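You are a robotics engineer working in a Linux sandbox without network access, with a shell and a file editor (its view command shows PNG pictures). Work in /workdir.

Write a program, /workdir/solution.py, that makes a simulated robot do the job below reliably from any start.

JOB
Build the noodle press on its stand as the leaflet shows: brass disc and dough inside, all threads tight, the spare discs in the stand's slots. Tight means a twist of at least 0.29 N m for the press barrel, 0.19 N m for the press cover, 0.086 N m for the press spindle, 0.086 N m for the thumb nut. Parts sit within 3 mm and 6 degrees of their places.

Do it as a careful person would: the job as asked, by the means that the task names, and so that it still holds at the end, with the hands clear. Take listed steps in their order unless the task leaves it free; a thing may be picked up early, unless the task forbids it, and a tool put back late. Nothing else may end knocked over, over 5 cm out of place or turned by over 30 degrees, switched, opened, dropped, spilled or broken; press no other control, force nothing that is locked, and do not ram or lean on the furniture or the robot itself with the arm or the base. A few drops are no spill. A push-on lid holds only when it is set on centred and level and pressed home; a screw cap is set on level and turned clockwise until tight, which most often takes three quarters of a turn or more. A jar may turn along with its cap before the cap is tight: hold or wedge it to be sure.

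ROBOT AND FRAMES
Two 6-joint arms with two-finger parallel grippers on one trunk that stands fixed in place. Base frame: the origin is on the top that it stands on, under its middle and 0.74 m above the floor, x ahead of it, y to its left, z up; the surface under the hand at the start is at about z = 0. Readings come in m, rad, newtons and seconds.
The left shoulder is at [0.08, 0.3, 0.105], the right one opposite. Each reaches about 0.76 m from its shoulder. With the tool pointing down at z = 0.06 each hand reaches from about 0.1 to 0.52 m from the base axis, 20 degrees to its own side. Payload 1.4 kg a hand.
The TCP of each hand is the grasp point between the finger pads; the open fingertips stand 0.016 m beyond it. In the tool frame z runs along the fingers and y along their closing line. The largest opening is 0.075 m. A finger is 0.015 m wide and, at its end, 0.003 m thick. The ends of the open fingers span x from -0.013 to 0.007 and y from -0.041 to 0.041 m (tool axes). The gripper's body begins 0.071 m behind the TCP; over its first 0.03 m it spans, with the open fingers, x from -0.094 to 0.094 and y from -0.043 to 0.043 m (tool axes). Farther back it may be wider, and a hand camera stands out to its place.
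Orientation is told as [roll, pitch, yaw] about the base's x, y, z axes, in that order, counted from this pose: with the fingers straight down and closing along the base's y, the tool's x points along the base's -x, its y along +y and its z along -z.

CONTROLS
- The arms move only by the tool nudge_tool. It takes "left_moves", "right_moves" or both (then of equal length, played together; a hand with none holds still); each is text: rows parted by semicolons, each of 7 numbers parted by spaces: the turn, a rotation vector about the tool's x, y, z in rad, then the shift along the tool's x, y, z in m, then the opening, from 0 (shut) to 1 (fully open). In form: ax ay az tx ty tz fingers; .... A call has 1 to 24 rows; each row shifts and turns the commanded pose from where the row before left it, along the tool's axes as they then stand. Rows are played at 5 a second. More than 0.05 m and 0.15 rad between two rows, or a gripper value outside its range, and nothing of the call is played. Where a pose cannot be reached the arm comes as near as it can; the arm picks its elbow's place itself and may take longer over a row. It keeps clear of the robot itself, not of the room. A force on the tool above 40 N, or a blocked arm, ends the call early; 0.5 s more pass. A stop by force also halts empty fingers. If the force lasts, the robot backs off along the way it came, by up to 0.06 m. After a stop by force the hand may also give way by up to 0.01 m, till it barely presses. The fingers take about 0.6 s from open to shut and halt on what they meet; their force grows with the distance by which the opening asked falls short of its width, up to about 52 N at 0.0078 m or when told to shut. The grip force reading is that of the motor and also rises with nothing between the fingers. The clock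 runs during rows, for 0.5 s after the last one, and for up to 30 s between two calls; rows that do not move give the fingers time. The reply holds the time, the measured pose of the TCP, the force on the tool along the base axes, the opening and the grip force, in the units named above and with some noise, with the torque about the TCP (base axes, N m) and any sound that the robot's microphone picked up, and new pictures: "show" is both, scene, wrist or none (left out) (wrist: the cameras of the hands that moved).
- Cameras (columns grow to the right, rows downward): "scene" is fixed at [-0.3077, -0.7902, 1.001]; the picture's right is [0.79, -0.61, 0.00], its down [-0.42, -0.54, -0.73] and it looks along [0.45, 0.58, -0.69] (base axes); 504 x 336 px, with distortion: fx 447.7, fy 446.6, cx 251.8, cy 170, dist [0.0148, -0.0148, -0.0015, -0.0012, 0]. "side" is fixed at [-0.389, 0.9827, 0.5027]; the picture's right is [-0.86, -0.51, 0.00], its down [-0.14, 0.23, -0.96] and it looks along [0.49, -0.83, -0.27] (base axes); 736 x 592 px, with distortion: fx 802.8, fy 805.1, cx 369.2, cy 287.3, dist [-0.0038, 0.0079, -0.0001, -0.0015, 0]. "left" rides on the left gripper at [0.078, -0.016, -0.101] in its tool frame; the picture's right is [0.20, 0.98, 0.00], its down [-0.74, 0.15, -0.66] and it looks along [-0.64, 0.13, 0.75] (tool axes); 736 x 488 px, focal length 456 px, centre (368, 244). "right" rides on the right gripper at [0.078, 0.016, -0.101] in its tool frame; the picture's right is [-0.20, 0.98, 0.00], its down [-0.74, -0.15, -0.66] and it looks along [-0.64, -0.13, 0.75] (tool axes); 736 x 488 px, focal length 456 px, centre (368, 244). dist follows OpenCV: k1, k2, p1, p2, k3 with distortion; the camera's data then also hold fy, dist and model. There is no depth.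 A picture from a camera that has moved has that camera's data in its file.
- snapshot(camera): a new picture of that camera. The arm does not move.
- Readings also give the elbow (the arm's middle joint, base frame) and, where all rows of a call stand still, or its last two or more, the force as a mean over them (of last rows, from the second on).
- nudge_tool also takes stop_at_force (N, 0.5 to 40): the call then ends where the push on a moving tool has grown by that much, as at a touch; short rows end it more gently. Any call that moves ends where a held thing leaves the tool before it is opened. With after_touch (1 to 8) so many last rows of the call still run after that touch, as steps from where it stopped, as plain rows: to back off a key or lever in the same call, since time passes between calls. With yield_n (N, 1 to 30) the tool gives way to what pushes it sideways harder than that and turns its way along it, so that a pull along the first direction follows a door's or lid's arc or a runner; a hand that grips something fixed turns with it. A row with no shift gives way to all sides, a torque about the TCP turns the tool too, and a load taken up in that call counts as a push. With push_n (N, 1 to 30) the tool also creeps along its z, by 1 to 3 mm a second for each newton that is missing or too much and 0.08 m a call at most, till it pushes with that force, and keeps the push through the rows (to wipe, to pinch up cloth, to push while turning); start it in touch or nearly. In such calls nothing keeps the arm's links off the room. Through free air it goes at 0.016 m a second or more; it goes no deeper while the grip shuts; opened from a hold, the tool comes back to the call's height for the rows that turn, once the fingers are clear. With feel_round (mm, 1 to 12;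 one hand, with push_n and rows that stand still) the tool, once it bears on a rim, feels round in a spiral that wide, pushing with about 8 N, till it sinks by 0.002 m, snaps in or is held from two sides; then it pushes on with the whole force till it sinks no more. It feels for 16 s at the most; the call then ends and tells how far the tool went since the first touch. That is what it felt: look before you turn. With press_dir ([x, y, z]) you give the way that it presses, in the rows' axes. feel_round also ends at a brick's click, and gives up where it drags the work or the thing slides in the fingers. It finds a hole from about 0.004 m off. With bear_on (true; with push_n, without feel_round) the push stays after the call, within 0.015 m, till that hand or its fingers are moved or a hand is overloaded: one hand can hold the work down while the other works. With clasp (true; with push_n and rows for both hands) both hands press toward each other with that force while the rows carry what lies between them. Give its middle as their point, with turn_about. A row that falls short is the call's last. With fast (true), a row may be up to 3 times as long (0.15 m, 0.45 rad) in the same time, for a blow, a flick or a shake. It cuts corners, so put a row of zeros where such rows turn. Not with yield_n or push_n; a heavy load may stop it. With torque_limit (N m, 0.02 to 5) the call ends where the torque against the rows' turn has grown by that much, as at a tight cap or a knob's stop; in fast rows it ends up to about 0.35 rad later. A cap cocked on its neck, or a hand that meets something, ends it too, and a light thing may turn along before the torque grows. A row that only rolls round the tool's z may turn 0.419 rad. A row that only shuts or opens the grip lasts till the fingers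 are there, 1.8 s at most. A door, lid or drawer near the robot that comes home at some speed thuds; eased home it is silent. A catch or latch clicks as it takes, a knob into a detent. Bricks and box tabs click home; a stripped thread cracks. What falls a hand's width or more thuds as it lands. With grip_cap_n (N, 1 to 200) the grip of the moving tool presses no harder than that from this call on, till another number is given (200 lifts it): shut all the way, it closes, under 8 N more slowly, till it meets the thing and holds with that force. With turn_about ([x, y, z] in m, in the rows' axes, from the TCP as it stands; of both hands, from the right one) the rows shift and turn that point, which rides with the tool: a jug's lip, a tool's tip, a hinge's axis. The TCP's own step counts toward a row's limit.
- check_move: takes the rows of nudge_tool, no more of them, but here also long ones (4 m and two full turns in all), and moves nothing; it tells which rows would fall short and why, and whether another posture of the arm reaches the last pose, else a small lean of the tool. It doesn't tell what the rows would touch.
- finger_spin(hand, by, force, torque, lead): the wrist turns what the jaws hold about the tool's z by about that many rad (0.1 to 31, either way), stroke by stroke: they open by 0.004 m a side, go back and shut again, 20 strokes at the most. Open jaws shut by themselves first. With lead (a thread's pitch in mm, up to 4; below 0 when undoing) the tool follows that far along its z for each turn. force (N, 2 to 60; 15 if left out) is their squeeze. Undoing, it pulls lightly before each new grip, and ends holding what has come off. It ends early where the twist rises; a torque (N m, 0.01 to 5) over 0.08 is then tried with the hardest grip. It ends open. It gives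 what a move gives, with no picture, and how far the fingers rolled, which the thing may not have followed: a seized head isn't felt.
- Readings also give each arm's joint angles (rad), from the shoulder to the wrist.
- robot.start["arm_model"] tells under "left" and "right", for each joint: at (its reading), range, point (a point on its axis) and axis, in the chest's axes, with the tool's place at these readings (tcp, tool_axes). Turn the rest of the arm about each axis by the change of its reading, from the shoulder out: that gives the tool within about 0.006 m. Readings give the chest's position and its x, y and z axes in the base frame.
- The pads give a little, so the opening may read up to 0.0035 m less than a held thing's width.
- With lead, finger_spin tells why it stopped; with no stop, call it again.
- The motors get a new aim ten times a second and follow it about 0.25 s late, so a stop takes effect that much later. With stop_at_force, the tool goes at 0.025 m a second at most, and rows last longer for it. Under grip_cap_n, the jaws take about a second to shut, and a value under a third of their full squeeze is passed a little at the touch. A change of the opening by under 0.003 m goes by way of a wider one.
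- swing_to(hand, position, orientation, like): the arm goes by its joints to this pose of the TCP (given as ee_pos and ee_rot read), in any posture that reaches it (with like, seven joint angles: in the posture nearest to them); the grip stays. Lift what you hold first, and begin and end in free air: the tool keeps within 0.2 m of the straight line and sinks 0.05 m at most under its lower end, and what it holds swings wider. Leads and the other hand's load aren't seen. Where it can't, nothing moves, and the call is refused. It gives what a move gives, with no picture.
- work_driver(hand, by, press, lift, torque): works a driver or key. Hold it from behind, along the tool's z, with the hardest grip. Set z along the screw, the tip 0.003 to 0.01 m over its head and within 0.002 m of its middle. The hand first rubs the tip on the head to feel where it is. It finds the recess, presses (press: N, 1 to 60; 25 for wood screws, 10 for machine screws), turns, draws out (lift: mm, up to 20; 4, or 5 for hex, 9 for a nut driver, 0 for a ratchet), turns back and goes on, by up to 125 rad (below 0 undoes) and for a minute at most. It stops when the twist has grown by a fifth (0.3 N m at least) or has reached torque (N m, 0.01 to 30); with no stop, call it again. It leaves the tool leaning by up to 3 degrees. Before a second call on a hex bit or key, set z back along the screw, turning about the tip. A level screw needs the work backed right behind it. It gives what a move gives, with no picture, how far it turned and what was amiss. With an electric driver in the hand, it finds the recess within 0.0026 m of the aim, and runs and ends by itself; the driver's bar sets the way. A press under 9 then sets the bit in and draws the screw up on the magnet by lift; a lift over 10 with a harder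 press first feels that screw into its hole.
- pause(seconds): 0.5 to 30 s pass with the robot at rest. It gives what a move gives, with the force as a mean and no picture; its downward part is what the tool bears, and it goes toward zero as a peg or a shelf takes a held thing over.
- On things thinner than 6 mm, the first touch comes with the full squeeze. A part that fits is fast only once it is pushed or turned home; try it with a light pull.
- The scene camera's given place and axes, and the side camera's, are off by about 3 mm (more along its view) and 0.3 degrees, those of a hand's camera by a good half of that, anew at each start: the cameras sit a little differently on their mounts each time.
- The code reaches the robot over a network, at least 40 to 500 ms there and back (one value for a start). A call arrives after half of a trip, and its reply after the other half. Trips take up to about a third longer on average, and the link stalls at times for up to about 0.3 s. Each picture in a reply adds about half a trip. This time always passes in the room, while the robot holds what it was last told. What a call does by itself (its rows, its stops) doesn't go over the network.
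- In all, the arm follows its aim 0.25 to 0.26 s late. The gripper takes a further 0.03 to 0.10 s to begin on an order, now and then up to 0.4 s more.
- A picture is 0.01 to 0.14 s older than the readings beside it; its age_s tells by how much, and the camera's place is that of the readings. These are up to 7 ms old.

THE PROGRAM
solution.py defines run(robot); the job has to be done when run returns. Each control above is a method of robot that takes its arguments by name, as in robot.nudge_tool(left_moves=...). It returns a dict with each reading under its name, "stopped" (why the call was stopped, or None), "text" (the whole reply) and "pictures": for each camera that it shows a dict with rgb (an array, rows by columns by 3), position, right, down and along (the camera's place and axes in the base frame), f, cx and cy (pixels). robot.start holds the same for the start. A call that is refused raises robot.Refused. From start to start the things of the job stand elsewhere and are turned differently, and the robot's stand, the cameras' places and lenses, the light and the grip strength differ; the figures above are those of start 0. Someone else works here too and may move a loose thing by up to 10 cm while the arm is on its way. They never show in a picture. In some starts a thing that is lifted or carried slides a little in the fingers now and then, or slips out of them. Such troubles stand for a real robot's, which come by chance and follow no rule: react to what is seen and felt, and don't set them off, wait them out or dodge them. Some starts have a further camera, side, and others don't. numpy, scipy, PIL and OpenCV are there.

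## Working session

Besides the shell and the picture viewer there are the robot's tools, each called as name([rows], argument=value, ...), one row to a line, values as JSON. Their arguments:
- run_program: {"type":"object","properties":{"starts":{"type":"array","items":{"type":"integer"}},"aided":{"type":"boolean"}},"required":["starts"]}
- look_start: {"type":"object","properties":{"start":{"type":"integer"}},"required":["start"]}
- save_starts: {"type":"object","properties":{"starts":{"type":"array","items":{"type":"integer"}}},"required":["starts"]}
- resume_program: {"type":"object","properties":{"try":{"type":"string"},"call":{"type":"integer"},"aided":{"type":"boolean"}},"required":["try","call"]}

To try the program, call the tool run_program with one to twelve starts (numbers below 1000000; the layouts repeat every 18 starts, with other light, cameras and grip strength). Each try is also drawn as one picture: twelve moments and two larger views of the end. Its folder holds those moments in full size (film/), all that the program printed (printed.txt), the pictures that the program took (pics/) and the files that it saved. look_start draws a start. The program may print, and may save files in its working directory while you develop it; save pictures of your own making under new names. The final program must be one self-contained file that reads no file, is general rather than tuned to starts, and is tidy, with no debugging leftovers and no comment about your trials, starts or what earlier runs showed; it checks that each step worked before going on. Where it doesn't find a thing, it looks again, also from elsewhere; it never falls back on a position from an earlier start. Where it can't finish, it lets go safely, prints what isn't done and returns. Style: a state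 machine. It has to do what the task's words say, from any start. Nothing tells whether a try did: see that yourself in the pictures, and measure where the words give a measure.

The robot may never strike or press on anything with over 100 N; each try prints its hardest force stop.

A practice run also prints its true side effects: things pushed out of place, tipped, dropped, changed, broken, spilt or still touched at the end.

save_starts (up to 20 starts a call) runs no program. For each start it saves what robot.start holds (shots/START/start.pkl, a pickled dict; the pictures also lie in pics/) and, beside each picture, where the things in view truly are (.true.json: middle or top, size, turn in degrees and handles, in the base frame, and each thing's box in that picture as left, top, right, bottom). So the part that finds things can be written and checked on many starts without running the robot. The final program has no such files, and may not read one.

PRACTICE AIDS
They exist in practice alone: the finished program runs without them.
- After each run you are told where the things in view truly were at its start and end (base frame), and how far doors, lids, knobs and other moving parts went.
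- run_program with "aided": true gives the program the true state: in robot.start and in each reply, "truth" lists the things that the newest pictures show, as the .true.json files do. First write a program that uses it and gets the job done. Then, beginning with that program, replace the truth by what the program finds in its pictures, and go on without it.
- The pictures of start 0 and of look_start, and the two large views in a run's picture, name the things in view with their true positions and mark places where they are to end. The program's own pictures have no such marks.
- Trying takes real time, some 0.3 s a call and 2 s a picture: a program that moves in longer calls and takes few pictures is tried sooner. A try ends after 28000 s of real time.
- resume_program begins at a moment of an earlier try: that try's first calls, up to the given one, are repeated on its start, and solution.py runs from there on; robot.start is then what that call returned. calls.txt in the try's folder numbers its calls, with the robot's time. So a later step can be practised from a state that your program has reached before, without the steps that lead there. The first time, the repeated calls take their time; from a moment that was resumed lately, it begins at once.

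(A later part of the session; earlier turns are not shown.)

run_program(starts=[92,95,96,97,98,99,102,105], aided=true)

```text
start 92: the program ran to its end; ended at 415 s after 316 calls; force stops 0; side effects: none; picture: runs/033_start92/film.png
truly, at the start (base frame, m): six-sided ring middle [0.184, 0.2, 0.015], turned -94.0 degrees; brass disc middle [0.35, 0.115, 0.021], turned -90.0 degrees; steel disc middle [0.251, -0.08, 0.035], turned 180.0 degrees; copper disc middle [0.251, -0.02, 0.035], turned 180.0 degrees; black disc middle [0.251, -0.05, 0.035], turned 180.0 degrees; dough roll middle [0.162, 0.038, 0.019], turned -93.0 degrees; piston middle [0.279, 0.092, 0.024], turned -27.0 degrees; cross handle middle [0.295, -0.305, 0.025], turned 0.0 degrees; press barrel middle [0.251, 0.295, 0.043], turned -42.0 degrees; press cover middle [0.158, -0.124, 0.013], turned -123.0 degrees; press spindle middle [0.425, -0.305, 0.064], turned -90.0 degrees; thumb nut middle [0.387, -0.255, 0.022], turned 178.0 degrees; egg pakoda middle [0.368, 0.421, 0.025], turned 160.0 degrees; egg pakoda middle [0.444, 0.421, 0.025], turned -60.0 degrees; red chutney pot middle [0.528, 0.421, 0.026], turned -90.0 degrees; platter middle [0.45, 0.46, 0.006], turned -90.0 degrees
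truly, at the end (base frame, m): six-sided ring middle [0.379, -0.025, 0.046], turned -154.0 degrees; brass disc middle [0.38, -0.025, 0.042], turned -110.0 degrees; steel disc middle [0.251, -0.08, 0.035], turned 180.0 degrees; copper disc middle [0.251, -0.02, 0.035], turned 180.0 degrees; black disc middle [0.251, -0.05, 0.035], turned 180.0 degrees; dough roll middle [0.161, -0.024, 0.018], turned 93.0 degrees; piston middle [0.279, 0.092, 0.024], turned -27.0 degrees; cross handle middle [0.295, -0.305, 0.025], turned 0.0 degrees; press barrel middle [0.379, -0.025, 0.085], turned 95.0 degrees; press cover middle [0.158, -0.124, 0.013], turned -123.0 degrees; press spindle middle [0.425, -0.305, 0.064], turned -90.0 degrees; thumb nut middle [0.387, -0.255, 0.022], turned 178.0 degrees; press stand middle [0.379, -0.07, 0.031], turned -91.0 degrees; bamboo parts board middle [0.34, -0.05, 0.02], turned -90.0 degrees; noodle press leaflet middle [0.594, -0.004, 0.133], turned -87.0 degrees
tre'][:2])-job.room.stand[:2,3])>0.03: raise RuntimeError('LOST')
                                                                                        ^^^^^^^^^^^^^^^^^^^^^^^^^^
RuntimeError: LOST

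start 95: the program ran to its end; ended at 1530 s after 1096 calls; force stops 0; side effects: none; picture: runs/033_start95/film.png
truly, at the start (base frame, m): six-sided ring middle [0.171, 0.206, 0.008], turned 45.0 degrees; brass disc middle [0.35, 0.165, 0.021], turned -90.0 degrees; steel disc middle [0.251, -0.03, 0.035], turned 180.0 degrees; copper disc middle [0.251, 0.03, 0.035], turned 180.0 degrees; black disc middle [0.251, 0.0, 0.035], turned 180.0 degrees; dough roll middle [0.267, 0.112, 0.04], turned 144.0 degrees; piston middle [0.423, 0.35, 0.012], turned 149.0 degrees; cross handle middle [0.295, -0.255, 0.025], turned 0.0 degrees; press barrel middle [0.315, 0.379, 0.024], turned -175.0 degrees; press cover middle [0.499, -0.271, 0.013], turned -77.0 degrees; press spindle middle [0.425, -0.255, 0.064], turned -90.0 degrees; thumb nut middle [0.164, 0.001, 0.01], turned -176.0 degrees; egg pakoda middle [0.368, 0.471, 0.025], turned 160.0 degrees; egg pakoda middle [0.444, 0.471, 0.025], turned -60.0 degrees; red chutney pot middle [0.528, 0.471, 0.026], turned -90.0 degrees; platter middle [0.45, 0.51, 0.006], turned -90.0 degrees
truly, at the end (base frame, m): six-sided ring middle [0.379, 0.026, 0.046], turned -35.0 degrees; brass disc middle [0.379, 0.025, 0.042], turned -110.0 degrees; steel disc middle [0.251, -0.03, 0.035], turned 180.0 degrees; copper disc middle [0.251, 0.03, 0.035], turned 180.0 degrees; black disc middle [0.251, 0.0, 0.035], turned 180.0 degrees; dough roll middle [0.38, 0.026, 0.071], turned 117.0 degrees; piston middle [0.379, 0.026, 0.11], turned 101.0 degrees; cross handle middle [0.056, -0.081, 0.005], turned 79.0 degrees; press barrel middle [0.379, 0.026, 0.085], turned -162.0 degrees; press cover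 middle [0.379, 0.026, 0.13], turned 173.0 degrees; press spindle middle [0.379, 0.026, 0.174], turned -83.0 degrees; thumb nut middle [0.164, 0.001, 0.01], turned -176.0 degrees; press stand middle [0.378, -0.019, 0.031], turned -91.0 degrees; bamboo parts board middle [0.34, 0.0, 0.02], turned -90.0 degrees; noodle press leaflet middle [0.59, 0.031, 0.133], turned -89.0 degrees; egg pakoda middle [0.368, 0.471, 0.025], turned 160.0 degrees
Setback in pick: the cross handle isn't where it was
Setback in find: the cross handle isn't in sight
Setback in find: the cross handle isn't in sight
Setback in find: the cross handle isn't in sight
"solution.py", line 2287, in budget_hook
    if job.setbacks>3 or job.states>40: raise RuntimeError('BUDGET')
                                        ^^^^^^^^^^^^^^^^^^^^^^^^^^^^
RuntimeError: BUDGET

start 96: the program ran to its end; ended at 2280 s after 1370 calls; force stops 0; side effects: none; picture: runs/033_start96/film.png
truly, at the start (base frame, m): six-sided ring middle [0.247, 0.267, 0.02], turned -126.0 degrees; brass disc middle [0.35, 0.215, 0.021], turned -90.0 degrees; steel disc middle [0.251, 0.02, 0.035], turned -180.0 degrees; copper disc middle [0.251, 0.08, 0.035], turned 180.0 degrees; black disc middle [0.251, 0.05, 0.035], turned -180.0 degrees; dough roll middle [0.153, 0.161, 0.028], turned -75.0 degrees; piston middle [0.202, 0.121, 0.021], turned 85.0 degrees; cross handle middle [0.295, -0.205, 0.025], turned 0.0 degrees; press barrel middle [0.5, 0.406, 0.024], turned 172.0 degrees; press cover middle [0.421, -0.304, 0.013], turned -52.0 degrees; press spindle middle [0.425, -0.205, 0.064], turned -90.0 degrees; thumb nut middle [0.24, -0.157, 0.022], turned -31.0 degrees; noodle press leaflet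 middle [0.596, 0.139, 0.133], turned -87.0 degrees; egg pakoda middle [0.368, 0.521, 0.025], turned 160.0 degrees; egg pakoda middle [0.444, 0.521, 0.025], turned -60.0 degrees; red chutney pot middle [0.528, 0.521, 0.026], turned -90.0 degrees
truly, at the end (base frame, m): six-sided ring middle [0.381, 0.074, 0.046], turned 145.0 degrees; brass disc middle [0.38, 0.074, 0.042], turned -176.0 degrees; steel disc middle [0.379, 0.007, 0.061], turned 179.0 degrees; copper disc middle [0.378, -0.024, 0.061], turned 178.0 degrees; black disc middle [0.378, -0.053, 0.061], turned 179.0 degrees; dough roll middle [0.381, 0.073, 0.071], turned -104.0 degrees; piston middle [0.381, 0.074, 0.11], turned 0.0 degrees; cross handle middle [0.381, 0.074, 0.209], turned 15.0 degrees; press barrel middle [0.381, 0.074, 0.085], turned 127.0 degrees; press cover middle [0.381, 0.074, 0.13], turned -144.0 degrees; press spindle middle [0.381, 0.074, 0.174], turned -70.0 degrees; thumb nut middle [0.381, 0.074, 0.224], turned 6.0 degrees; egg pakoda middle [0.368, 0.521, 0.025], turned 160.0 degrees; egg pakoda middle [0.444, 0.521, 0.025], turned -60.0 degrees; bamboo parts board middle [0.34, 0.049, 0.02], turned -90.0 degrees; press stand middle [0.379, 0.029, 0.031], turned -92.0 degrees
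Setback in pick: the press barrel isn't where it was
Setback in start_over: the press barrel doesn't take its thread
The press is built.

start 97: the program ran to its end; ended at 1266 s after 947 calls; force stops 0; side effects: none; picture: runs/033_start97/film.png
truly, at the start (base frame, m): six-sided ring middle [0.204, 0.11, 0.018], turned -72.0 degrees; brass disc middle [0.35, 0.115, 0.021], turned -90.0 degrees; steel disc middle [0.251, -0.08, 0.035], turned 180.0 degrees; copper disc middle [0.251, -0.02, 0.035], turned 180.0 degrees; black disc middle [0.251, -0.05, 0.035], turned 180.0 degrees; dough roll middle [0.405, 0.178, 0.04], turned -19.0 degrees; piston middle [0.177, -0.091, 0.012], turned -18.0 degrees; cross handle middle [0.295, -0.305, 0.025], turned 0.0 degrees; press barrel middle [0.193, 0.269, 0.043], turned 60.0 degrees; press cover middle [0.487, -0.351, 0.019], turned 5.0 degrees; press spindle middle [0.425, -0.305, 0.064], turned -90.0 degrees; thumb nut middle [0.465, -0.185, 0.022], turned -173.0 degrees; egg pakoda middle [0.368, 0.421, 0.025], turned 160.0 degrees; egg pakoda middle [0.444, 0.421, 0.025], turned -60.0 degrees; red chutney pot middle [0.528, 0.421, 0.026], turned -90.0 degrees; platter middle [0.45, 0.46, 0.006], turned -90.0 degrees
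truly, at the end (base frame, m): six-sided ring middle [0.382, -0.027, 0.046], turned -97.0 degrees; brass disc middle [0.381, -0.027, 0.042], turned -112.0 degrees; steel disc middle [0.251, -0.08, 0.035], turned 180.0 degrees; copper disc middle [0.251, -0.02, 0.035], turned 180.0 degrees; black disc middle [0.251, -0.05, 0.035], turned 180.0 degrees; dough roll middle [0.38, -0.027, 0.071], turned -38.0 degrees; piston middle [0.382, -0.027, 0.11], turned 8.0 degrees; cross handle middle [0.382, -0.026, 0.209], turned 32.0 degrees; press barrel middle [0.382, -0.027, 0.085], turned -140.0 degrees; press cover middle [0.382, -0.027, 0.13], turned -78.0 degrees; press spindle middle [0.382, -0.027, 0.174], turned -59.0 degrees; thumb nut middle [0.488, -0.106, 0.012], turned 28.0 degrees; bamboo parts board middle [0.34, -0.05, 0.02], turned -90.0 degrees; press stand middle [0.379, -0.072, 0.031], turned -94.0 degrees; egg pakoda middle [0.368, 0.421, 0.025], turned 160.0 degrees; egg pakoda middle [0.444, 0.421, 0.025], turned -60.0 degrees
Setback in regrip: stopped in row 10 (right hand): the held thing left the tool; the commanded pose is now the measured one
Setback in pick: the thumb nut isn't where it was
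Setback in pick: the thumb nut isn't where it was
Setback in pick: the thumb nut isn't where it was
"solution.py", line 2287, in budget_hook
    if job.setbacks>3 or job.states>40: raise RuntimeError('BUDGET')
                                        ^^^^^^^^^^^^^^^^^^^^^^^^^^^^
RuntimeError: BUDGET

start 98: the program ran to its end; ended at 1463 s after 922 calls; force stops 0; side effects: wj sev nut is still touched; picture: runs/033_start98/film.png
truly, at the start (base frame, m): six-sided ring middle [0.407, 0.162, 0.017], turned 145.0 degrees; brass disc middle [0.35, 0.015, 0.021], turned -90.0 degrees; steel disc middle [0.251, -0.18, 0.035], turned -180.0 degrees; copper disc middle [0.251, -0.12, 0.035], turned -180.0 degrees; black disc middle [0.251, -0.15, 0.035], turned -180.0 degrees; dough roll middle [0.302, 0.204, 0.028], turned 4.0 degrees; piston middle [0.16, -0.064, 0.012], turned -142.0 degrees; cross handle middle [0.295, -0.405, 0.025], turned 0.0 degrees; press barrel middle [0.187, 0.186, 0.024], turned 28.0 degrees; press cover middle [0.331, -0.484, 0.013], turned 125.0 degrees; press spindle middle [0.425, -0.405, 0.064], turned -90.0 degrees; thumb nut middle [0.509, -0.435, 0.01], turned 115.0 degrees; egg pakoda middle [0.368, 0.321, 0.025], turned 160.0 degrees; egg pakoda middle [0.444, 0.321, 0.025], turned -60.0 degrees; platter middle [0.45, 0.36, 0.006], turned -90.0 degrees; egg pakoda middle [0.368, 0.399, 0.025], turned 90.0 degrees
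truly, at the end (base frame, m): six-sided ring middle [0.381, -0.125, 0.046], turned 26.0 degrees; brass disc middle [0.381, -0.126, 0.042], turned -109.0 degrees; steel disc middle [0.251, -0.18, 0.035], turned 180.0 degrees; copper disc middle [0.251, -0.12, 0.035], turned 180.0 degrees; black disc middle [0.251, -0.15, 0.035], turned 180.0 degrees; dough roll middle [0.381, -0.127, 0.071], turned -38.0 degrees; piston middle [0.38, -0.126, 0.11], turned -176.0 degrees; cross handle middle [0.382, -0.126, 0.209], turned 33.0 degrees; press barrel middle [0.381, -0.125, 0.085], turned 72.0 degrees; press cover middle [0.381, -0.125, 0.13], turned 93.0 degrees; press spindle middle [0.381, -0.125, 0.174], turned -57.0 degrees; thumb nut middle [0.379, -0.127, 0.235], turned -96.0 degrees; press stand middle [0.38, -0.17, 0.031], turned -90.0 degrees; bamboo parts board middle [0.34, -0.15, 0.02], turned -90.0 degrees; noodle press leaflet middle [0.587, -0.136, 0.133], turned -90.0 degrees
Setback in insert: the thumb nut doesn't go in
Setback in insert: the thumb nut doesn't go in
Setback in insert: the thumb nut doesn't go in
Setback in insert: the thumb nut doesn't go in
"solution.py", line 2287, in budget_hook
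    if job.setbacks>3 or job.states>40: raise RuntimeError('BUDGET')
                                        ^^^^^^^^^^^^^^^^^^^^^^^^^^^^
RuntimeError: BUDGET

start 99: the program ran to its end; ended at 1982 s after 1310 calls; force stops 0; side effects: none; picture: runs/033_start99/film.png
truly, at the start (base frame, m): six-sided ring middle [0.222, 0.198, 0.02], turned 30.0 degrees; brass disc middle [0.3, 0.065, 0.021], turned -90.0 degrees; steel disc middle [0.201, -0.13, 0.035], turned 180.0 degrees; copper disc middle [0.201, -0.07, 0.035], turned 180.0 degrees; black disc middle [0.201, -0.1, 0.035], turned 180.0 degrees; dough roll middle [0.13, -0.002, 0.028], turned -149.0 degrees; piston middle [0.388, 0.061, 0.024], turned -144.0 degrees; cross handle middle [0.245, -0.355, 0.025], turned 0.0 degrees; press barrel middle [0.316, 0.23, 0.043], turned -91.0 degrees; press cover middle [0.246, -0.29, 0.025], turned -156.0 degrees; press spindle middle [0.375, -0.355, 0.064], turned -90.0 degrees; thumb nut middle [0.395, -0.433, 0.01], turned 60.0 degrees; egg pakoda middle [0.394, 0.371, 0.025], turned -60.0 degrees; red chutney pot middle [0.478, 0.371, 0.026], turned -90.0 degrees; egg pakoda middle [0.318, 0.371, 0.025], turned 160.0 degrees; platter middle [0.4, 0.41, 0.006], turned -90.0 degrees
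truly, at the end (base frame, m): six-sided ring middle [0.331, -0.075, 0.046], turned -35.0 degrees; brass disc middle [0.331, -0.075, 0.042], turned -111.0 degrees; steel disc middle [0.331, -0.142, 0.061], turned -1.0 degrees; copper disc middle [0.33, -0.172, 0.061], turned -1.0 degrees; black disc middle [0.33, -0.202, 0.061], turned 180.0 degrees; dough roll middle [0.329, -0.075, 0.071], turned 174.0 degrees; piston middle [0.331, -0.076, 0.11], turned -146.0 degrees; cross handle middle [0.331, -0.075, 0.209], turned 122.0 degrees; press barrel middle [0.331, -0.075, 0.085], turned 68.0 degrees; press cover middle [0.331, -0.075, 0.13], turned 59.0 degrees; press spindle middle [0.331, -0.075, 0.174], turned -60.0 degrees; thumb nut middle [0.331, -0.075, 0.224], turned 6.0 degrees; egg pakoda middle [0.318, 0.371, 0.025], turned 160.0 degrees; egg pakoda middle [0.394, 0.371, 0.025], turned -60.0 degrees; platter middle [0.4, 0.41, 0.006], turned -90.0 degrees; press stand middle [0.33, -0.12, 0.031], turned -91.0 degrees
Setback in regrip: the thumb nut isn't where it was
The press is built.

start 102: the program ran to its end; ended at 845 s after 530 calls; force stops 0; side effects: none; picture: runs/033_start102/film.png
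truly, at the start (base frame, m): six-sided ring middle [0.176, 0.132, 0.02], turned -86.0 degrees; brass disc middle [0.3, 0.165, 0.021], turned -90.0 degrees; steel disc middle [0.201, -0.03, 0.035], turned 180.0 degrees; copper disc middle [0.201, 0.03, 0.035], turned 180.0 degrees; black disc middle [0.201, 0.0, 0.035], turned 180.0 degrees; dough roll middle [0.236, 0.354, 0.028], turned -145.0 degrees; piston middle [0.371, 0.35, 0.012], turned 178.0 degrees; cross handle middle [0.245, -0.255, 0.025], turned 0.0 degrees; press barrel middle [0.317, 0.357, 0.024], turned -2.0 degrees; press cover middle [0.435, -0.32, 0.019], turned -36.0 degrees; press spindle middle [0.375, -0.255, 0.064], turned -90.0 degrees; thumb nut middle [0.142, -0.186, 0.01], turned 79.0 degrees; egg pakoda middle [0.394, 0.471, 0.025], turned -60.0 degrees; red chutney pot middle [0.478, 0.471, 0.026], turned -90.0 degrees; egg pakoda middle [0.318, 0.471, 0.025], turned 160.0 degrees; platter middle [0.4, 0.51, 0.006], turned -90.0 degrees
truly, at the end (base frame, m): six-sided ring middle [0.329, 0.026, 0.046], turned -90.0 degrees; brass disc middle [0.33, 0.025, 0.042], turned 80.0 degrees; steel disc middle [0.201, -0.03, 0.035], turned 180.0 degrees; copper disc middle [0.201, 0.03, 0.035], turned 180.0 degrees; black disc middle [0.201, 0.0, 0.035], turned 180.0 degrees; dough roll middle [0.236, 0.354, 0.028], turned -145.0 degrees; piston middle [0.371, 0.35, 0.012], turned 178.0 degrees; cross handle middle [0.245, -0.255, 0.025], turned 0.0 degrees; press barrel middle [0.296, 0.197, 0.035], turned 126.0 degrees; press cover middle [0.435, -0.32, 0.019], turned -36.0 degrees; press spindle middle [0.375, -0.255, 0.064], turned -90.0 degrees; thumb nut middle [0.142, -0.186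, 0.01], turned 79.0 degrees; bamboo parts board middle [0.29, 0.0, 0.02], turned -90.0 degrees; egg pakoda middle [0.318, 0.471, 0.025], turned 160.0 degrees; press stand middle [0.33, -0.02, 0.031], turned -90.0 degrees; egg pakoda middle [0.394, 0.471, 0.025], turned -60.0 degrees
Setback in start_over: the press barrel doesn't take its thread
Setback in regrip: the press barrel isn't where it was
Setback in start_over: the press barrel doesn't take its thread
Setback in regrip: the press barrel isn't where it was
"solution.py", line 2287, in budget_hook
    if job.setbacks>3 or job.states>40: raise RuntimeError('BUDGET')
                                        ^^^^^^^^^^^^^^^^^^^^^^^^^^^^
RuntimeError: BUDGET

start 105: the program ran to its end; ended at 1719 s after 1196 calls; force stops 0; side effects: none; picture: runs/033_start105/film.png
truly, at the start (base frame, m): six-sided ring middle [0.262, 0.015, 0.02], turned -90.0 degrees; brass disc middle [0.35, 0.015, 0.021], turned -90.0 degrees; steel disc middle [0.251, -0.18, 0.035], turned -180.0 degrees; copper disc middle [0.251, -0.12, 0.035], turned -180.0 degrees; black disc middle [0.251, -0.15, 0.035], turned -180.0 degrees; dough roll middle [0.166, -0.06, 0.018], turned -91.0 degrees; piston middle [0.357, 0.186, 0.012], turned 158.0 degrees; cross handle middle [0.295, -0.405, 0.025], turned 0.0 degrees; press barrel middle [0.232, 0.095, 0.055], turned 81.0 degrees; press cover middle [0.177, -0.363, 0.013], turned -34.0 degrees; press spindle middle [0.425, -0.405, 0.064], turned -90.0 degrees; thumb nut middle [0.37, -0.359, 0.022], turned -94.0 degrees; egg pakoda middle [0.368, 0.321, 0.025], turned 160.0 degrees; egg pakoda middle [0.444, 0.321, 0.025], turned -60.0 degrees; platter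 middle [0.45, 0.36, 0.006], turned -90.0 degrees; egg pakoda middle [0.368, 0.399, 0.025], turned 90.0 degrees
truly, at the end (base frame, m): six-sided ring middle [0.381, -0.125, 0.046], turned -95.0 degrees; brass disc middle [0.381, -0.126, 0.042], turned -111.0 degrees; steel disc middle [0.38, -0.192, 0.061], turned -179.0 degrees; copper disc middle [0.379, -0.221, 0.061], turned 178.0 degrees; black disc middle [0.377, -0.252, 0.061], turned 178.0 degrees; dough roll middle [0.381, -0.123, 0.071], turned 176.0 degrees; piston middle [0.382, -0.125, 0.11], turned 127.0 degrees; cross handle middle [0.381, -0.125, 0.209], turned 22.0 degrees; press barrel middle [0.381, -0.125, 0.085], turned -107.0 degrees; press cover middle [0.381, -0.125, 0.13], turned 19.0 degrees; press spindle middle [0.381, -0.125, 0.174], turned -62.0 degrees; thumb nut middle [0.381, -0.125, 0.224], turned -51.0 degrees; egg pakoda middle [0.368, 0.321, 0.025], turned 160.0 degrees; egg pakoda middle [0.368, 0.399, 0.025], turned 90.0 degrees; egg pakoda middle [0.444, 0.321, 0.025], turned -60.0 degrees; press stand middle [0.38, -0.17, 0.031], turned -92.0 degrees
The press is built.
```

```bash
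cd /workdir; ls; ls runs | tail -12; wc -l src/*.py; cat mk.sh; nproc; free -g
```

```text
__pycache__
dev
dm.py
mk.sh
mont.py
pics
runs
sent.pkl
shots
solution.py
src
src_old
src_old2
src_old3
src_old4
src_old5
src_old6
start0
tools_truth.py
v
029_start66
030_start66
031_start66
032_start66
033_start102
033_start105
033_start92
033_start95
033_start96
033_start97
033_start98
033_start99
    92 src/10_geom.py
   172 src/20_shapes.py
   127 src/25_parts.py
   220 src/30_vision.py
    36 src/35_fingers.py
   122 src/40_kin.py
    90 src/45_room.py
   234 src/50_arm.py
   163 src/55_hand.py
   126 src/60_find.py
   219 src/65_eyes.py
   203 src/68_plan.py
   374 src/70_job.py
     3 src/90_run.py
  2181 total
#!/bin/bash
# mk.sh experiment.py [state.pkl]
cd /workdir
cat src/[1-8]*.py dev/harness.py > solution.py
if [ -n "$2" ]; then python3 -c "
import base64,zlib,sys
print('STATE=%r'%base64.b64encode(open('$2','rb').read()).decode())" >> solution.py; fi
for f in $1; do cat dev/$f.py >> solution.py; done
python3 -m py_compile solution.py
2
               total        used        free      shared  buff/cache   available
Mem:               3           0           3           0           0           3
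Swap:              0           0           0
```

```bash
cd /workdir; cat src/70_job.py
```

```text
# ---------------------------------------------------------------------------------------------
# The state machine. Each state is a method that returns the next one.
# ---------------------------------------------------------------------------------------------

MOST_SETBACKS, MOST_STATES = 8, 70  # for one step of the leaflet
MOST_RUBS = 10
AHEAD = [(-30, -15, 0, 15, 30)]
BOTH_SIDES = [(-50, -40, -30, -20), (20, 30, 40, 50)]


class Job:
    def __init__(self, robot):
        self.robot = robot
        self.arms = [Worker(robot, hand) for hand in SIDE]
        self.arms[0].other, self.arms[1].other = self.arms[::-1]
        self.room = self.eyes = self.step = self.planner = None
        self.arm = self.grip = self.target = self.stance = self.sweep = None
        self.placed = False  # whether the step's part has been let go at its place
        self.setbacks = self.states = self.turns = self.stalls = 0

    def run(self, state):
        while state:
            self.states += 1
            if self.setbacks > MOST_SETBACKS or self.states > MOST_STATES:
                state = self.finish
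            mark(self, state)
            try:
                state = state()
            except (Setback, self.robot.Refused) as setback:
                print("Setback in %s: %s" % (state.__name__, setback))
                dbg("SETBACK", setback)
                self.setbacks += 1
                state = self.recover

    def wake(self):
        """Raises the hands, and finds their cameras' mounts and the board."""
        start = self.robot.start["pictures"]
        for arm in self.arms:
            arm.lift(0.015)
            arm.move(arm.polar(0.25, 5 * self.setbacks, 0.2, 25), step_mm=20)
            arm.regain_command()
            arm.find_mount([start[arm.hand], arm.picture()])
        fixed = [name for name in start if name not in SIDE]
        board, rate = find_board([View(self.robot.snapshot(camera=name)["pictures"][name])
                                  for name in fixed])
        dbg("board", board[:2, 3], rate)
        if rate < 0.1:
            raise Setback("the board isn't in sight")
        self.room = self.arms[0].room = self.arms[1].room = Room(board)
        self.eyes = Eyes(self.room, self.arms)
        return self.choose_step

    def choose_step(self):
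        self.step = next((step for step in STEPS if step.name not in self.room.mounted), None)
        self.setbacks, self.states, self.placed = 0, 0, False
        return self.find if self.step else self.finish

    def find(self):
        if self.step.name == HANDLE:
            self.eyes.see_square(self.arm)
        if self.step.name in self.room.lost:
            self.eyes.seek_lost()
        if self.step.name in self.room.lost:
            raise Setback("the %s isn't in sight" % self.step.name)
        return self.pick

    def pick(self):
        room, name, kind = self.room, self.step.name, self.step.kind
        self.planner, self.placed = Planner(room, self.arms, self.step), False
        self.arm, self.grip, tool = self.planner.grasp()
        arm = self.arm
        arm.opening, arm.grip_cap = self.grip.opening, kind.squeeze
        arm.travel(stand_off(room.places[name] @ tool))
        self.eyes.refit(name, self.eyes.look(arm), 2.5, 1.5)
        arm.move(shifted(room.places[name] @ tool, 10 * MM * Z))
        self.eyes.refit(name, self.eyes.look(arm), 1.5, 1)
        arm.creep(room.places[name] @ tool)
        arm.shut(kind.squeeze)
        dbg("width", arm.width / MM, arm.reply[arm.hand + "_grasp_force"])
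        if not self.grip.fits(arm.width):
            room.lose(name, room.middle(name))
            raise Setback("the fingers missed the %s" % name)
        helds = inv(arm.tool) @ room.places.pop(name) @ kind.symmetries
        arm.load = name
        arm.held = self.grip.centred(helds[np.trace(helds @ self.grip.tool, 0, 1, 2).argmax()])
        arm.lift(0.045 if name == SPINDLE else 0.03)
        if self.eyes.see_load(arm, self.eyes.look(arm)) < 0.25 and name in SPARES:
            self.lose_load()
            raise Setback("the %s isn't between the fingers" % name)
        return self.carry

    def carry(self):
        direct, self.target = self.planner.delivery(self.arm, self.grip)
        if not direct:
            return self.regrip
        self.arm.travel(shifted(self.target, (self.step.depth + 0.02) * Z) @ inv(self.arm.held))
        return self.aim

    def regrip(self):
        """Puts the part on the ground, to be taken anew."""
        self.set_down(self.target)
        self.eyes.refit(self.step.name, self.eyes.look(self.arm), 2.5, 2)
        return self.pick

    def aim(self):
        """Holds the part over its place, and sees from three sides how far it is off."""
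        arm, step, room = self.arm, self.step, self.room
        self.eyes.see_load(arm, self.eyes.look(arm))
        goal = self.target @ inv(arm.held)
        arm.move(shifted(goal, (step.depth + 8 * MM) * Z), step_mm=4)
        turns = np.outer([0, -0.8, -1.6] if step.thread else [0], Z)
        views = self.watch(turn_about(step.entry(room), turns) @ goal, BOTH_SIDES)
        on_stand = inv(room.stand) @ self.target
        self.eyes.track_stand(views)
        views.append(self.eyes.look(arm))
        self.eyes.see_load(arm, views[-1])
        guess = arm.tool @ arm.held
        keep("aim", views, guess)
        seen, _ = self.eyes.sight(step, step.kind.pinched, guess, spread(1.6, 0.3), views)
        self.target = guess @ inv(seen) @ room.stand @ on_stand
        return self.insert

    def insert(self):
        """Lowers the part into its place. Where it lands on the rim, it is rubbed in lightly."""
        arm, step = self.arm, self.step
        goal = self.target @ inv(arm.held)
        for tolerance in np.arange(0.7, 1.5, 0.1) * MM:
            arm.move(shifted(goal, (step.depth + 11 * MM) * Z), step_mm=5)
            arm.creep(shifted(goal, max(step.depth + MM, 0) * Z))
            tell(step.name, step.parent)
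            if step.depth > 0 or norm((arm.tool @ arm.held - self.target)[:2, 3]) < tolerance:
                break
        rubs = 0
        while step.depth > 0 and arm.lower(goal) > step.tolerance:
            if rubs == MOST_RUBS:
                raise Setback("the %s doesn't go in" % step.name)
            goal, rubs = arm.rub(goal, self.target[:3, 3], rubs), rubs + 1
            tell(step.name, step.parent)
        tell(step.name, step.parent)
        self.target = goal @ arm.held
        if step.thread:
            return self.start_thread
        self.let_go()
        return self.check

    def start_thread(self):
        """Gives the part its first turn before the fingers let it go."""
        arm, centre = self.arm, self.target[:3, 3]
        turns = np.arange(1, 10) * 10 * DEG
        clear = arm.dislike(turn_about(centre, np.outer(-turns, Z)) @ arm.tool) < 6
        angle = 10 * DEG * np.cumprod(clear).sum()
        arm.send(arm.commands(arm.arc(arm.aimed, centre, angle)), torque_limit=0.2)
        dbg("first turn", angle / DEG, (arm.tool @ arm.held - self.target)[:3, 3] / MM, arm.torque)
        tell(self.step.name)
        self.let_go()
        self.turns = 0
        return self.take_stance

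    def take_stance(self):
        """Brings the hand that can turn the part best to the start of its stroke."""
        self.gauge()
        arm, self.stance, self.sweep = self.planner.stroke()
        if arm is not self.arm:
            self.arm.park()
        self.arm, self.stalls, start = arm, 0, self.stroke_pose(0)
        above = arm.calibration.tool(arm.raised(arm.solve(start), 0.035, 0.05))
        turns = np.outer(np.linspace(0, -self.sweep, 6), Z)
        self.watch([above, *turn_about(self.step.entry(self.room), turns) @ start], AHEAD)
        arm.opening = self.grip.opening
        arm.travel(above)
        self.eyes.look(arm)
        return self.screw

    def screw(self):
        """Runs the thread in by a few strokes."""
        arm, step, thread = self.arm, self.step, self.step.thread
        centre = step.entry(self.room)
        arm.move(self.stroke_pose(0))
        self.eyes.look(arm)
        for last in (False, False, True):
            self.grip_part(thread.squeeze)
            snug = arm.send(arm.commands(arm.arc(self.stroke_pose(0), centre, self.sweep, 1.5 * MM)),
                            torque_limit=min(0.1, thread.torque / 4))
            turned = -twist_between(self.stroke_pose(0), arm.aimed)[5]
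            self.turns += turned / (2 * np.pi)
            self.stalls = self.stalls + 1 if snug else 0
            dbg("stroke", self.turns, snug, turned / DEG, "T", arm.torque, "w", arm.width / MM)
            tell(step.name, "press stand")
            arm.release(self.grip.opening)
            self.room.put(step.name, shifted(self.room.places[step.name],
                                             -thread.lead * turned / (2 * np.pi) * Z))
            height = self.gauge() if snug or last else None
            back = arm.arc(self.stroke_pose(turned), centre, -turned, step=0.28)
            arm.send(arm.commands(back), fast=True)
            if snug:
                break
        if self.stalls >= 3 or self.overdue or (snug and height < step.seat + 2 * MM):
            return self.tighten
        return self.screw

    def tighten(self):
        """Twists the part by small steps with a firm grip, bearing down to hold the stand."""
        arm, thread, centre = self.arm, self.step.thread, self.step.entry(self.room)
        start = 0.3 * self.sweep
        arm.follow(arm.arc(self.stroke_pose(0), centre, start))
        self.grip_part(45)
        for count in range(1, 21):
            turned = start + count * thread.notch * DEG
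            arm.send(arm.commands([arm.solve(self.stroke_pose(turned))], press=thread.press))
            dbg("twist", count * thread.notch, arm.torque, arm.reply[arm.hand + "_wrist_force"], -twist_between(self.stroke_pose(start), arm.tool)[5] / DEG)
            tell(self.step.name, "press stand", RING, SPINDLE, COVER)
            tight = arm.torque > thread.torque
            if tight:
                break
        arm.release(self.grip.opening)
        if not tight and not self.overdue:
            arm.follow(arm.arc(self.stroke_pose(turned), centre, -turned))
            return self.screw
        arm.lift(0.035)
        return self.check if tight else self.start_over

    def start_over(self):
        """A part turns on without getting tight, so it is set on anew; the barrel the other way up."""
        self.placed = False
        if self.step.name == BARREL:
            self.room.put(BARREL, self.room.places[BARREL] @ self.step.kind.over)
        raise Setback("the %s doesn't take its thread" % self.step.name)

    def check(self):
        """Looks whether the part sits in its place."""
        room, step, arm = self.room, self.step, self.arm
        if step.name in (DOUGH, PISTON):
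            arm.view_from(step.entry(room), (0.16, 0.18, 0.2), (10, 15, 20, 25, 30), (-20, 0, 20),
                          slant=24)
        views = [self.eyes.look(arm), self.eyes.look(arm.other)]
        seat = self.seat(step.seat)
        keep("check", views, seat)
        if not self.eyes.seated(step, views, seat):
            raise Setback("the %s doesn't sit in its place" % step.name)
        room.put(step.name, seat)
        room.mounted.append(step.name)
        return self.choose_step

    def tamp(self):
        """Rubs a part that has caught on the rim down with the shut fingertips."""
        arm, step = self.arm, self.step
        tool = pose(step.entry(self.room), (self.target @ inv(arm.held))[:3, :3]) @ pose(-0.015 * Z)
        arm.shut(10)
        arm.travel(shifted(tool, (2 * step.kind.middle[2] + 0.01) * Z))
        arm.lower(shifted(tool, -0.011 * Z))
        arm.lift(0.045)
        arm.release(FULL_OPENING)
        return self.check

    def take_back(self):
        """Sees what has become of a part that didn't come to sit in its place."""
        room, step = self.room, self.step
        views = [self.eyes.look(arm) for arm in self.arms]
        place, merit = max((self.eyes.locate(step, shifted(self.target, rise * MM * Z), views)
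                            for rise in (0, 7, 14, 21)), key=lambda found: found[1])
        if merit > 0.27 and step.name not in INNER:
            room.put(step.name, place)
        else:
            room.lose(step.name, step.entry(room))
        return self.find

    def recover(self):
        """Gets the hands clear after a setback and takes up the step again."""
        arm = self.arm
        if not arm:
            return self.find if self.room else self.wake
        if arm.load and (arm.emptied or not self.grip.fits(arm.width)):
            self.lose_load()
        if not arm.load:
            arm.release(max(arm.opening, arm.width + 12 * MM))
        if arm.gaps(arm.aim, loaded=True).min() < 10 * MM:
            arm.lift(0.04)
        if not self.placed:
            with suppress(Setback):
                arm.other.park()
            return self.carry if arm.load else self.find
        if self.step.thread:
            return self.take_stance
        return self.tamp if self.step.name in INNER and self.setbacks % 3 else self.take_back

    def finish(self):
        if self.arm and self.arm.load:
            with suppress(Setback, self.robot.Refused):
                self.arm.lift(0.04)
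                self.set_down(self.planner.relay(self.arm, self.grip)[1])
        for arm in self.arms if self.room else []:
            with suppress(Setback, self.robot.Refused):
                if not arm.load:
                    arm.release(max(arm.opening, arm.width + 12 * MM))
                arm.park()
        missing = [step.name for step in STEPS if not self.room or step.name not in self.room.mounted]
        print("Not done: " + ", ".join(missing) if missing else "The press is built.")

    # What the states share

    @property
    def overdue(self):
        return self.turns > (self.step.let_go - self.step.seat) / self.step.thread.lead + 1.5

    def watch(self, tools, sides):
        """Pictures of the step's place from the other hand, which keeps clear of these poses."""
        arm, point = self.arm, self.step.entry(self.room)
        arm.other.opening = FULL_OPENING
        postures = [arm.aim, *arm.calibration.angles(np.array(tools))]
        views = [self.eyes.look(arm.other) for yaws in sides
                 if arm.other.view_from(point, (0.25, 0.28, 0.32, 0.37), (15, 25, 35, 45), yaws,
                                        beside=postures)]
        if not views:
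            arm.other.park()
        return views

    def set_down(self, place):
        arm = self.arm
        arm.travel(stand_off(place @ inv(arm.held)))
        self.eyes.see_load(arm, self.eyes.look(arm))
        goal = place @ inv(arm.held)
        arm.move(shifted(goal, 12 * MM * Z))
        arm.creep(shifted(goal, 6 * MM * Z))
        arm.lower(goal)
        self.room.put(arm.load, self.room.levelled(self.step.kind, place))
        arm.release(self.grip.opening)
        arm.move(shifted(goal, 12 * MM * Z), stand_off(goal))

    def seat(self, height):
        """The part's pose at this height, turned the way it was brought."""
        seats = self.step.targets(self.room, height)
        return seats[np.abs(seats[:, :3, 0] @ self.target[:3, 0]).argmax()]

    def let_go(self):
        self.room.put(self.step.name, self.seat(self.step.let_go))
        self.placed = True
        self.arm.release(self.arm.width + 10 * MM)
        self.arm.lift(0.035)

    def lose_load(self):
        """Takes note that the fingers are empty. The part may have gone into its place."""
        step, arm = self.step, self.arm
        spot, arm.load = (arm.tool @ arm.held)[:3, 3], None
        self.placed = norm(spot - step.entry(self.room)) < 0.035
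        if self.placed:
            self.room.put(step.name, self.seat(step.let_go))
        else:
            self.room.lose(step.name, spot)

    def grip_part(self, squeeze):
        self.arm.shut(squeeze)
        if not self.grip.fits(self.arm.width):
            raise Setback("the fingers missed the %s" % self.step.name)

    def stroke_pose(self, turned):
        return pose(self.room.places[self.step.name][:3, 3]) @ about(Z, -turned) @ self.stance

    def gauge(self):
        """Measures how high a threaded part stands on its parent."""
        room, step = self.room, self.step
        views = [self.eyes.look(self.arm), self.eyes.look(self.arm.other)]
        base = step.base(room)
        keep("gauge", views, base)
        place, merit = self.eyes.locate(step, room.places[step.name], views)
        if merit < 0.12:
            self.placed = False
            room.lose(step.name, step.entry(room))
            raise Setback("the %s isn't on its thread" % step.name)
        height = (place - base)[2, 3]
        dbg("gauge", height / MM, merit)
        room.put(step.name, shifted(base, max(height, step.seat) * Z))
        return height
```

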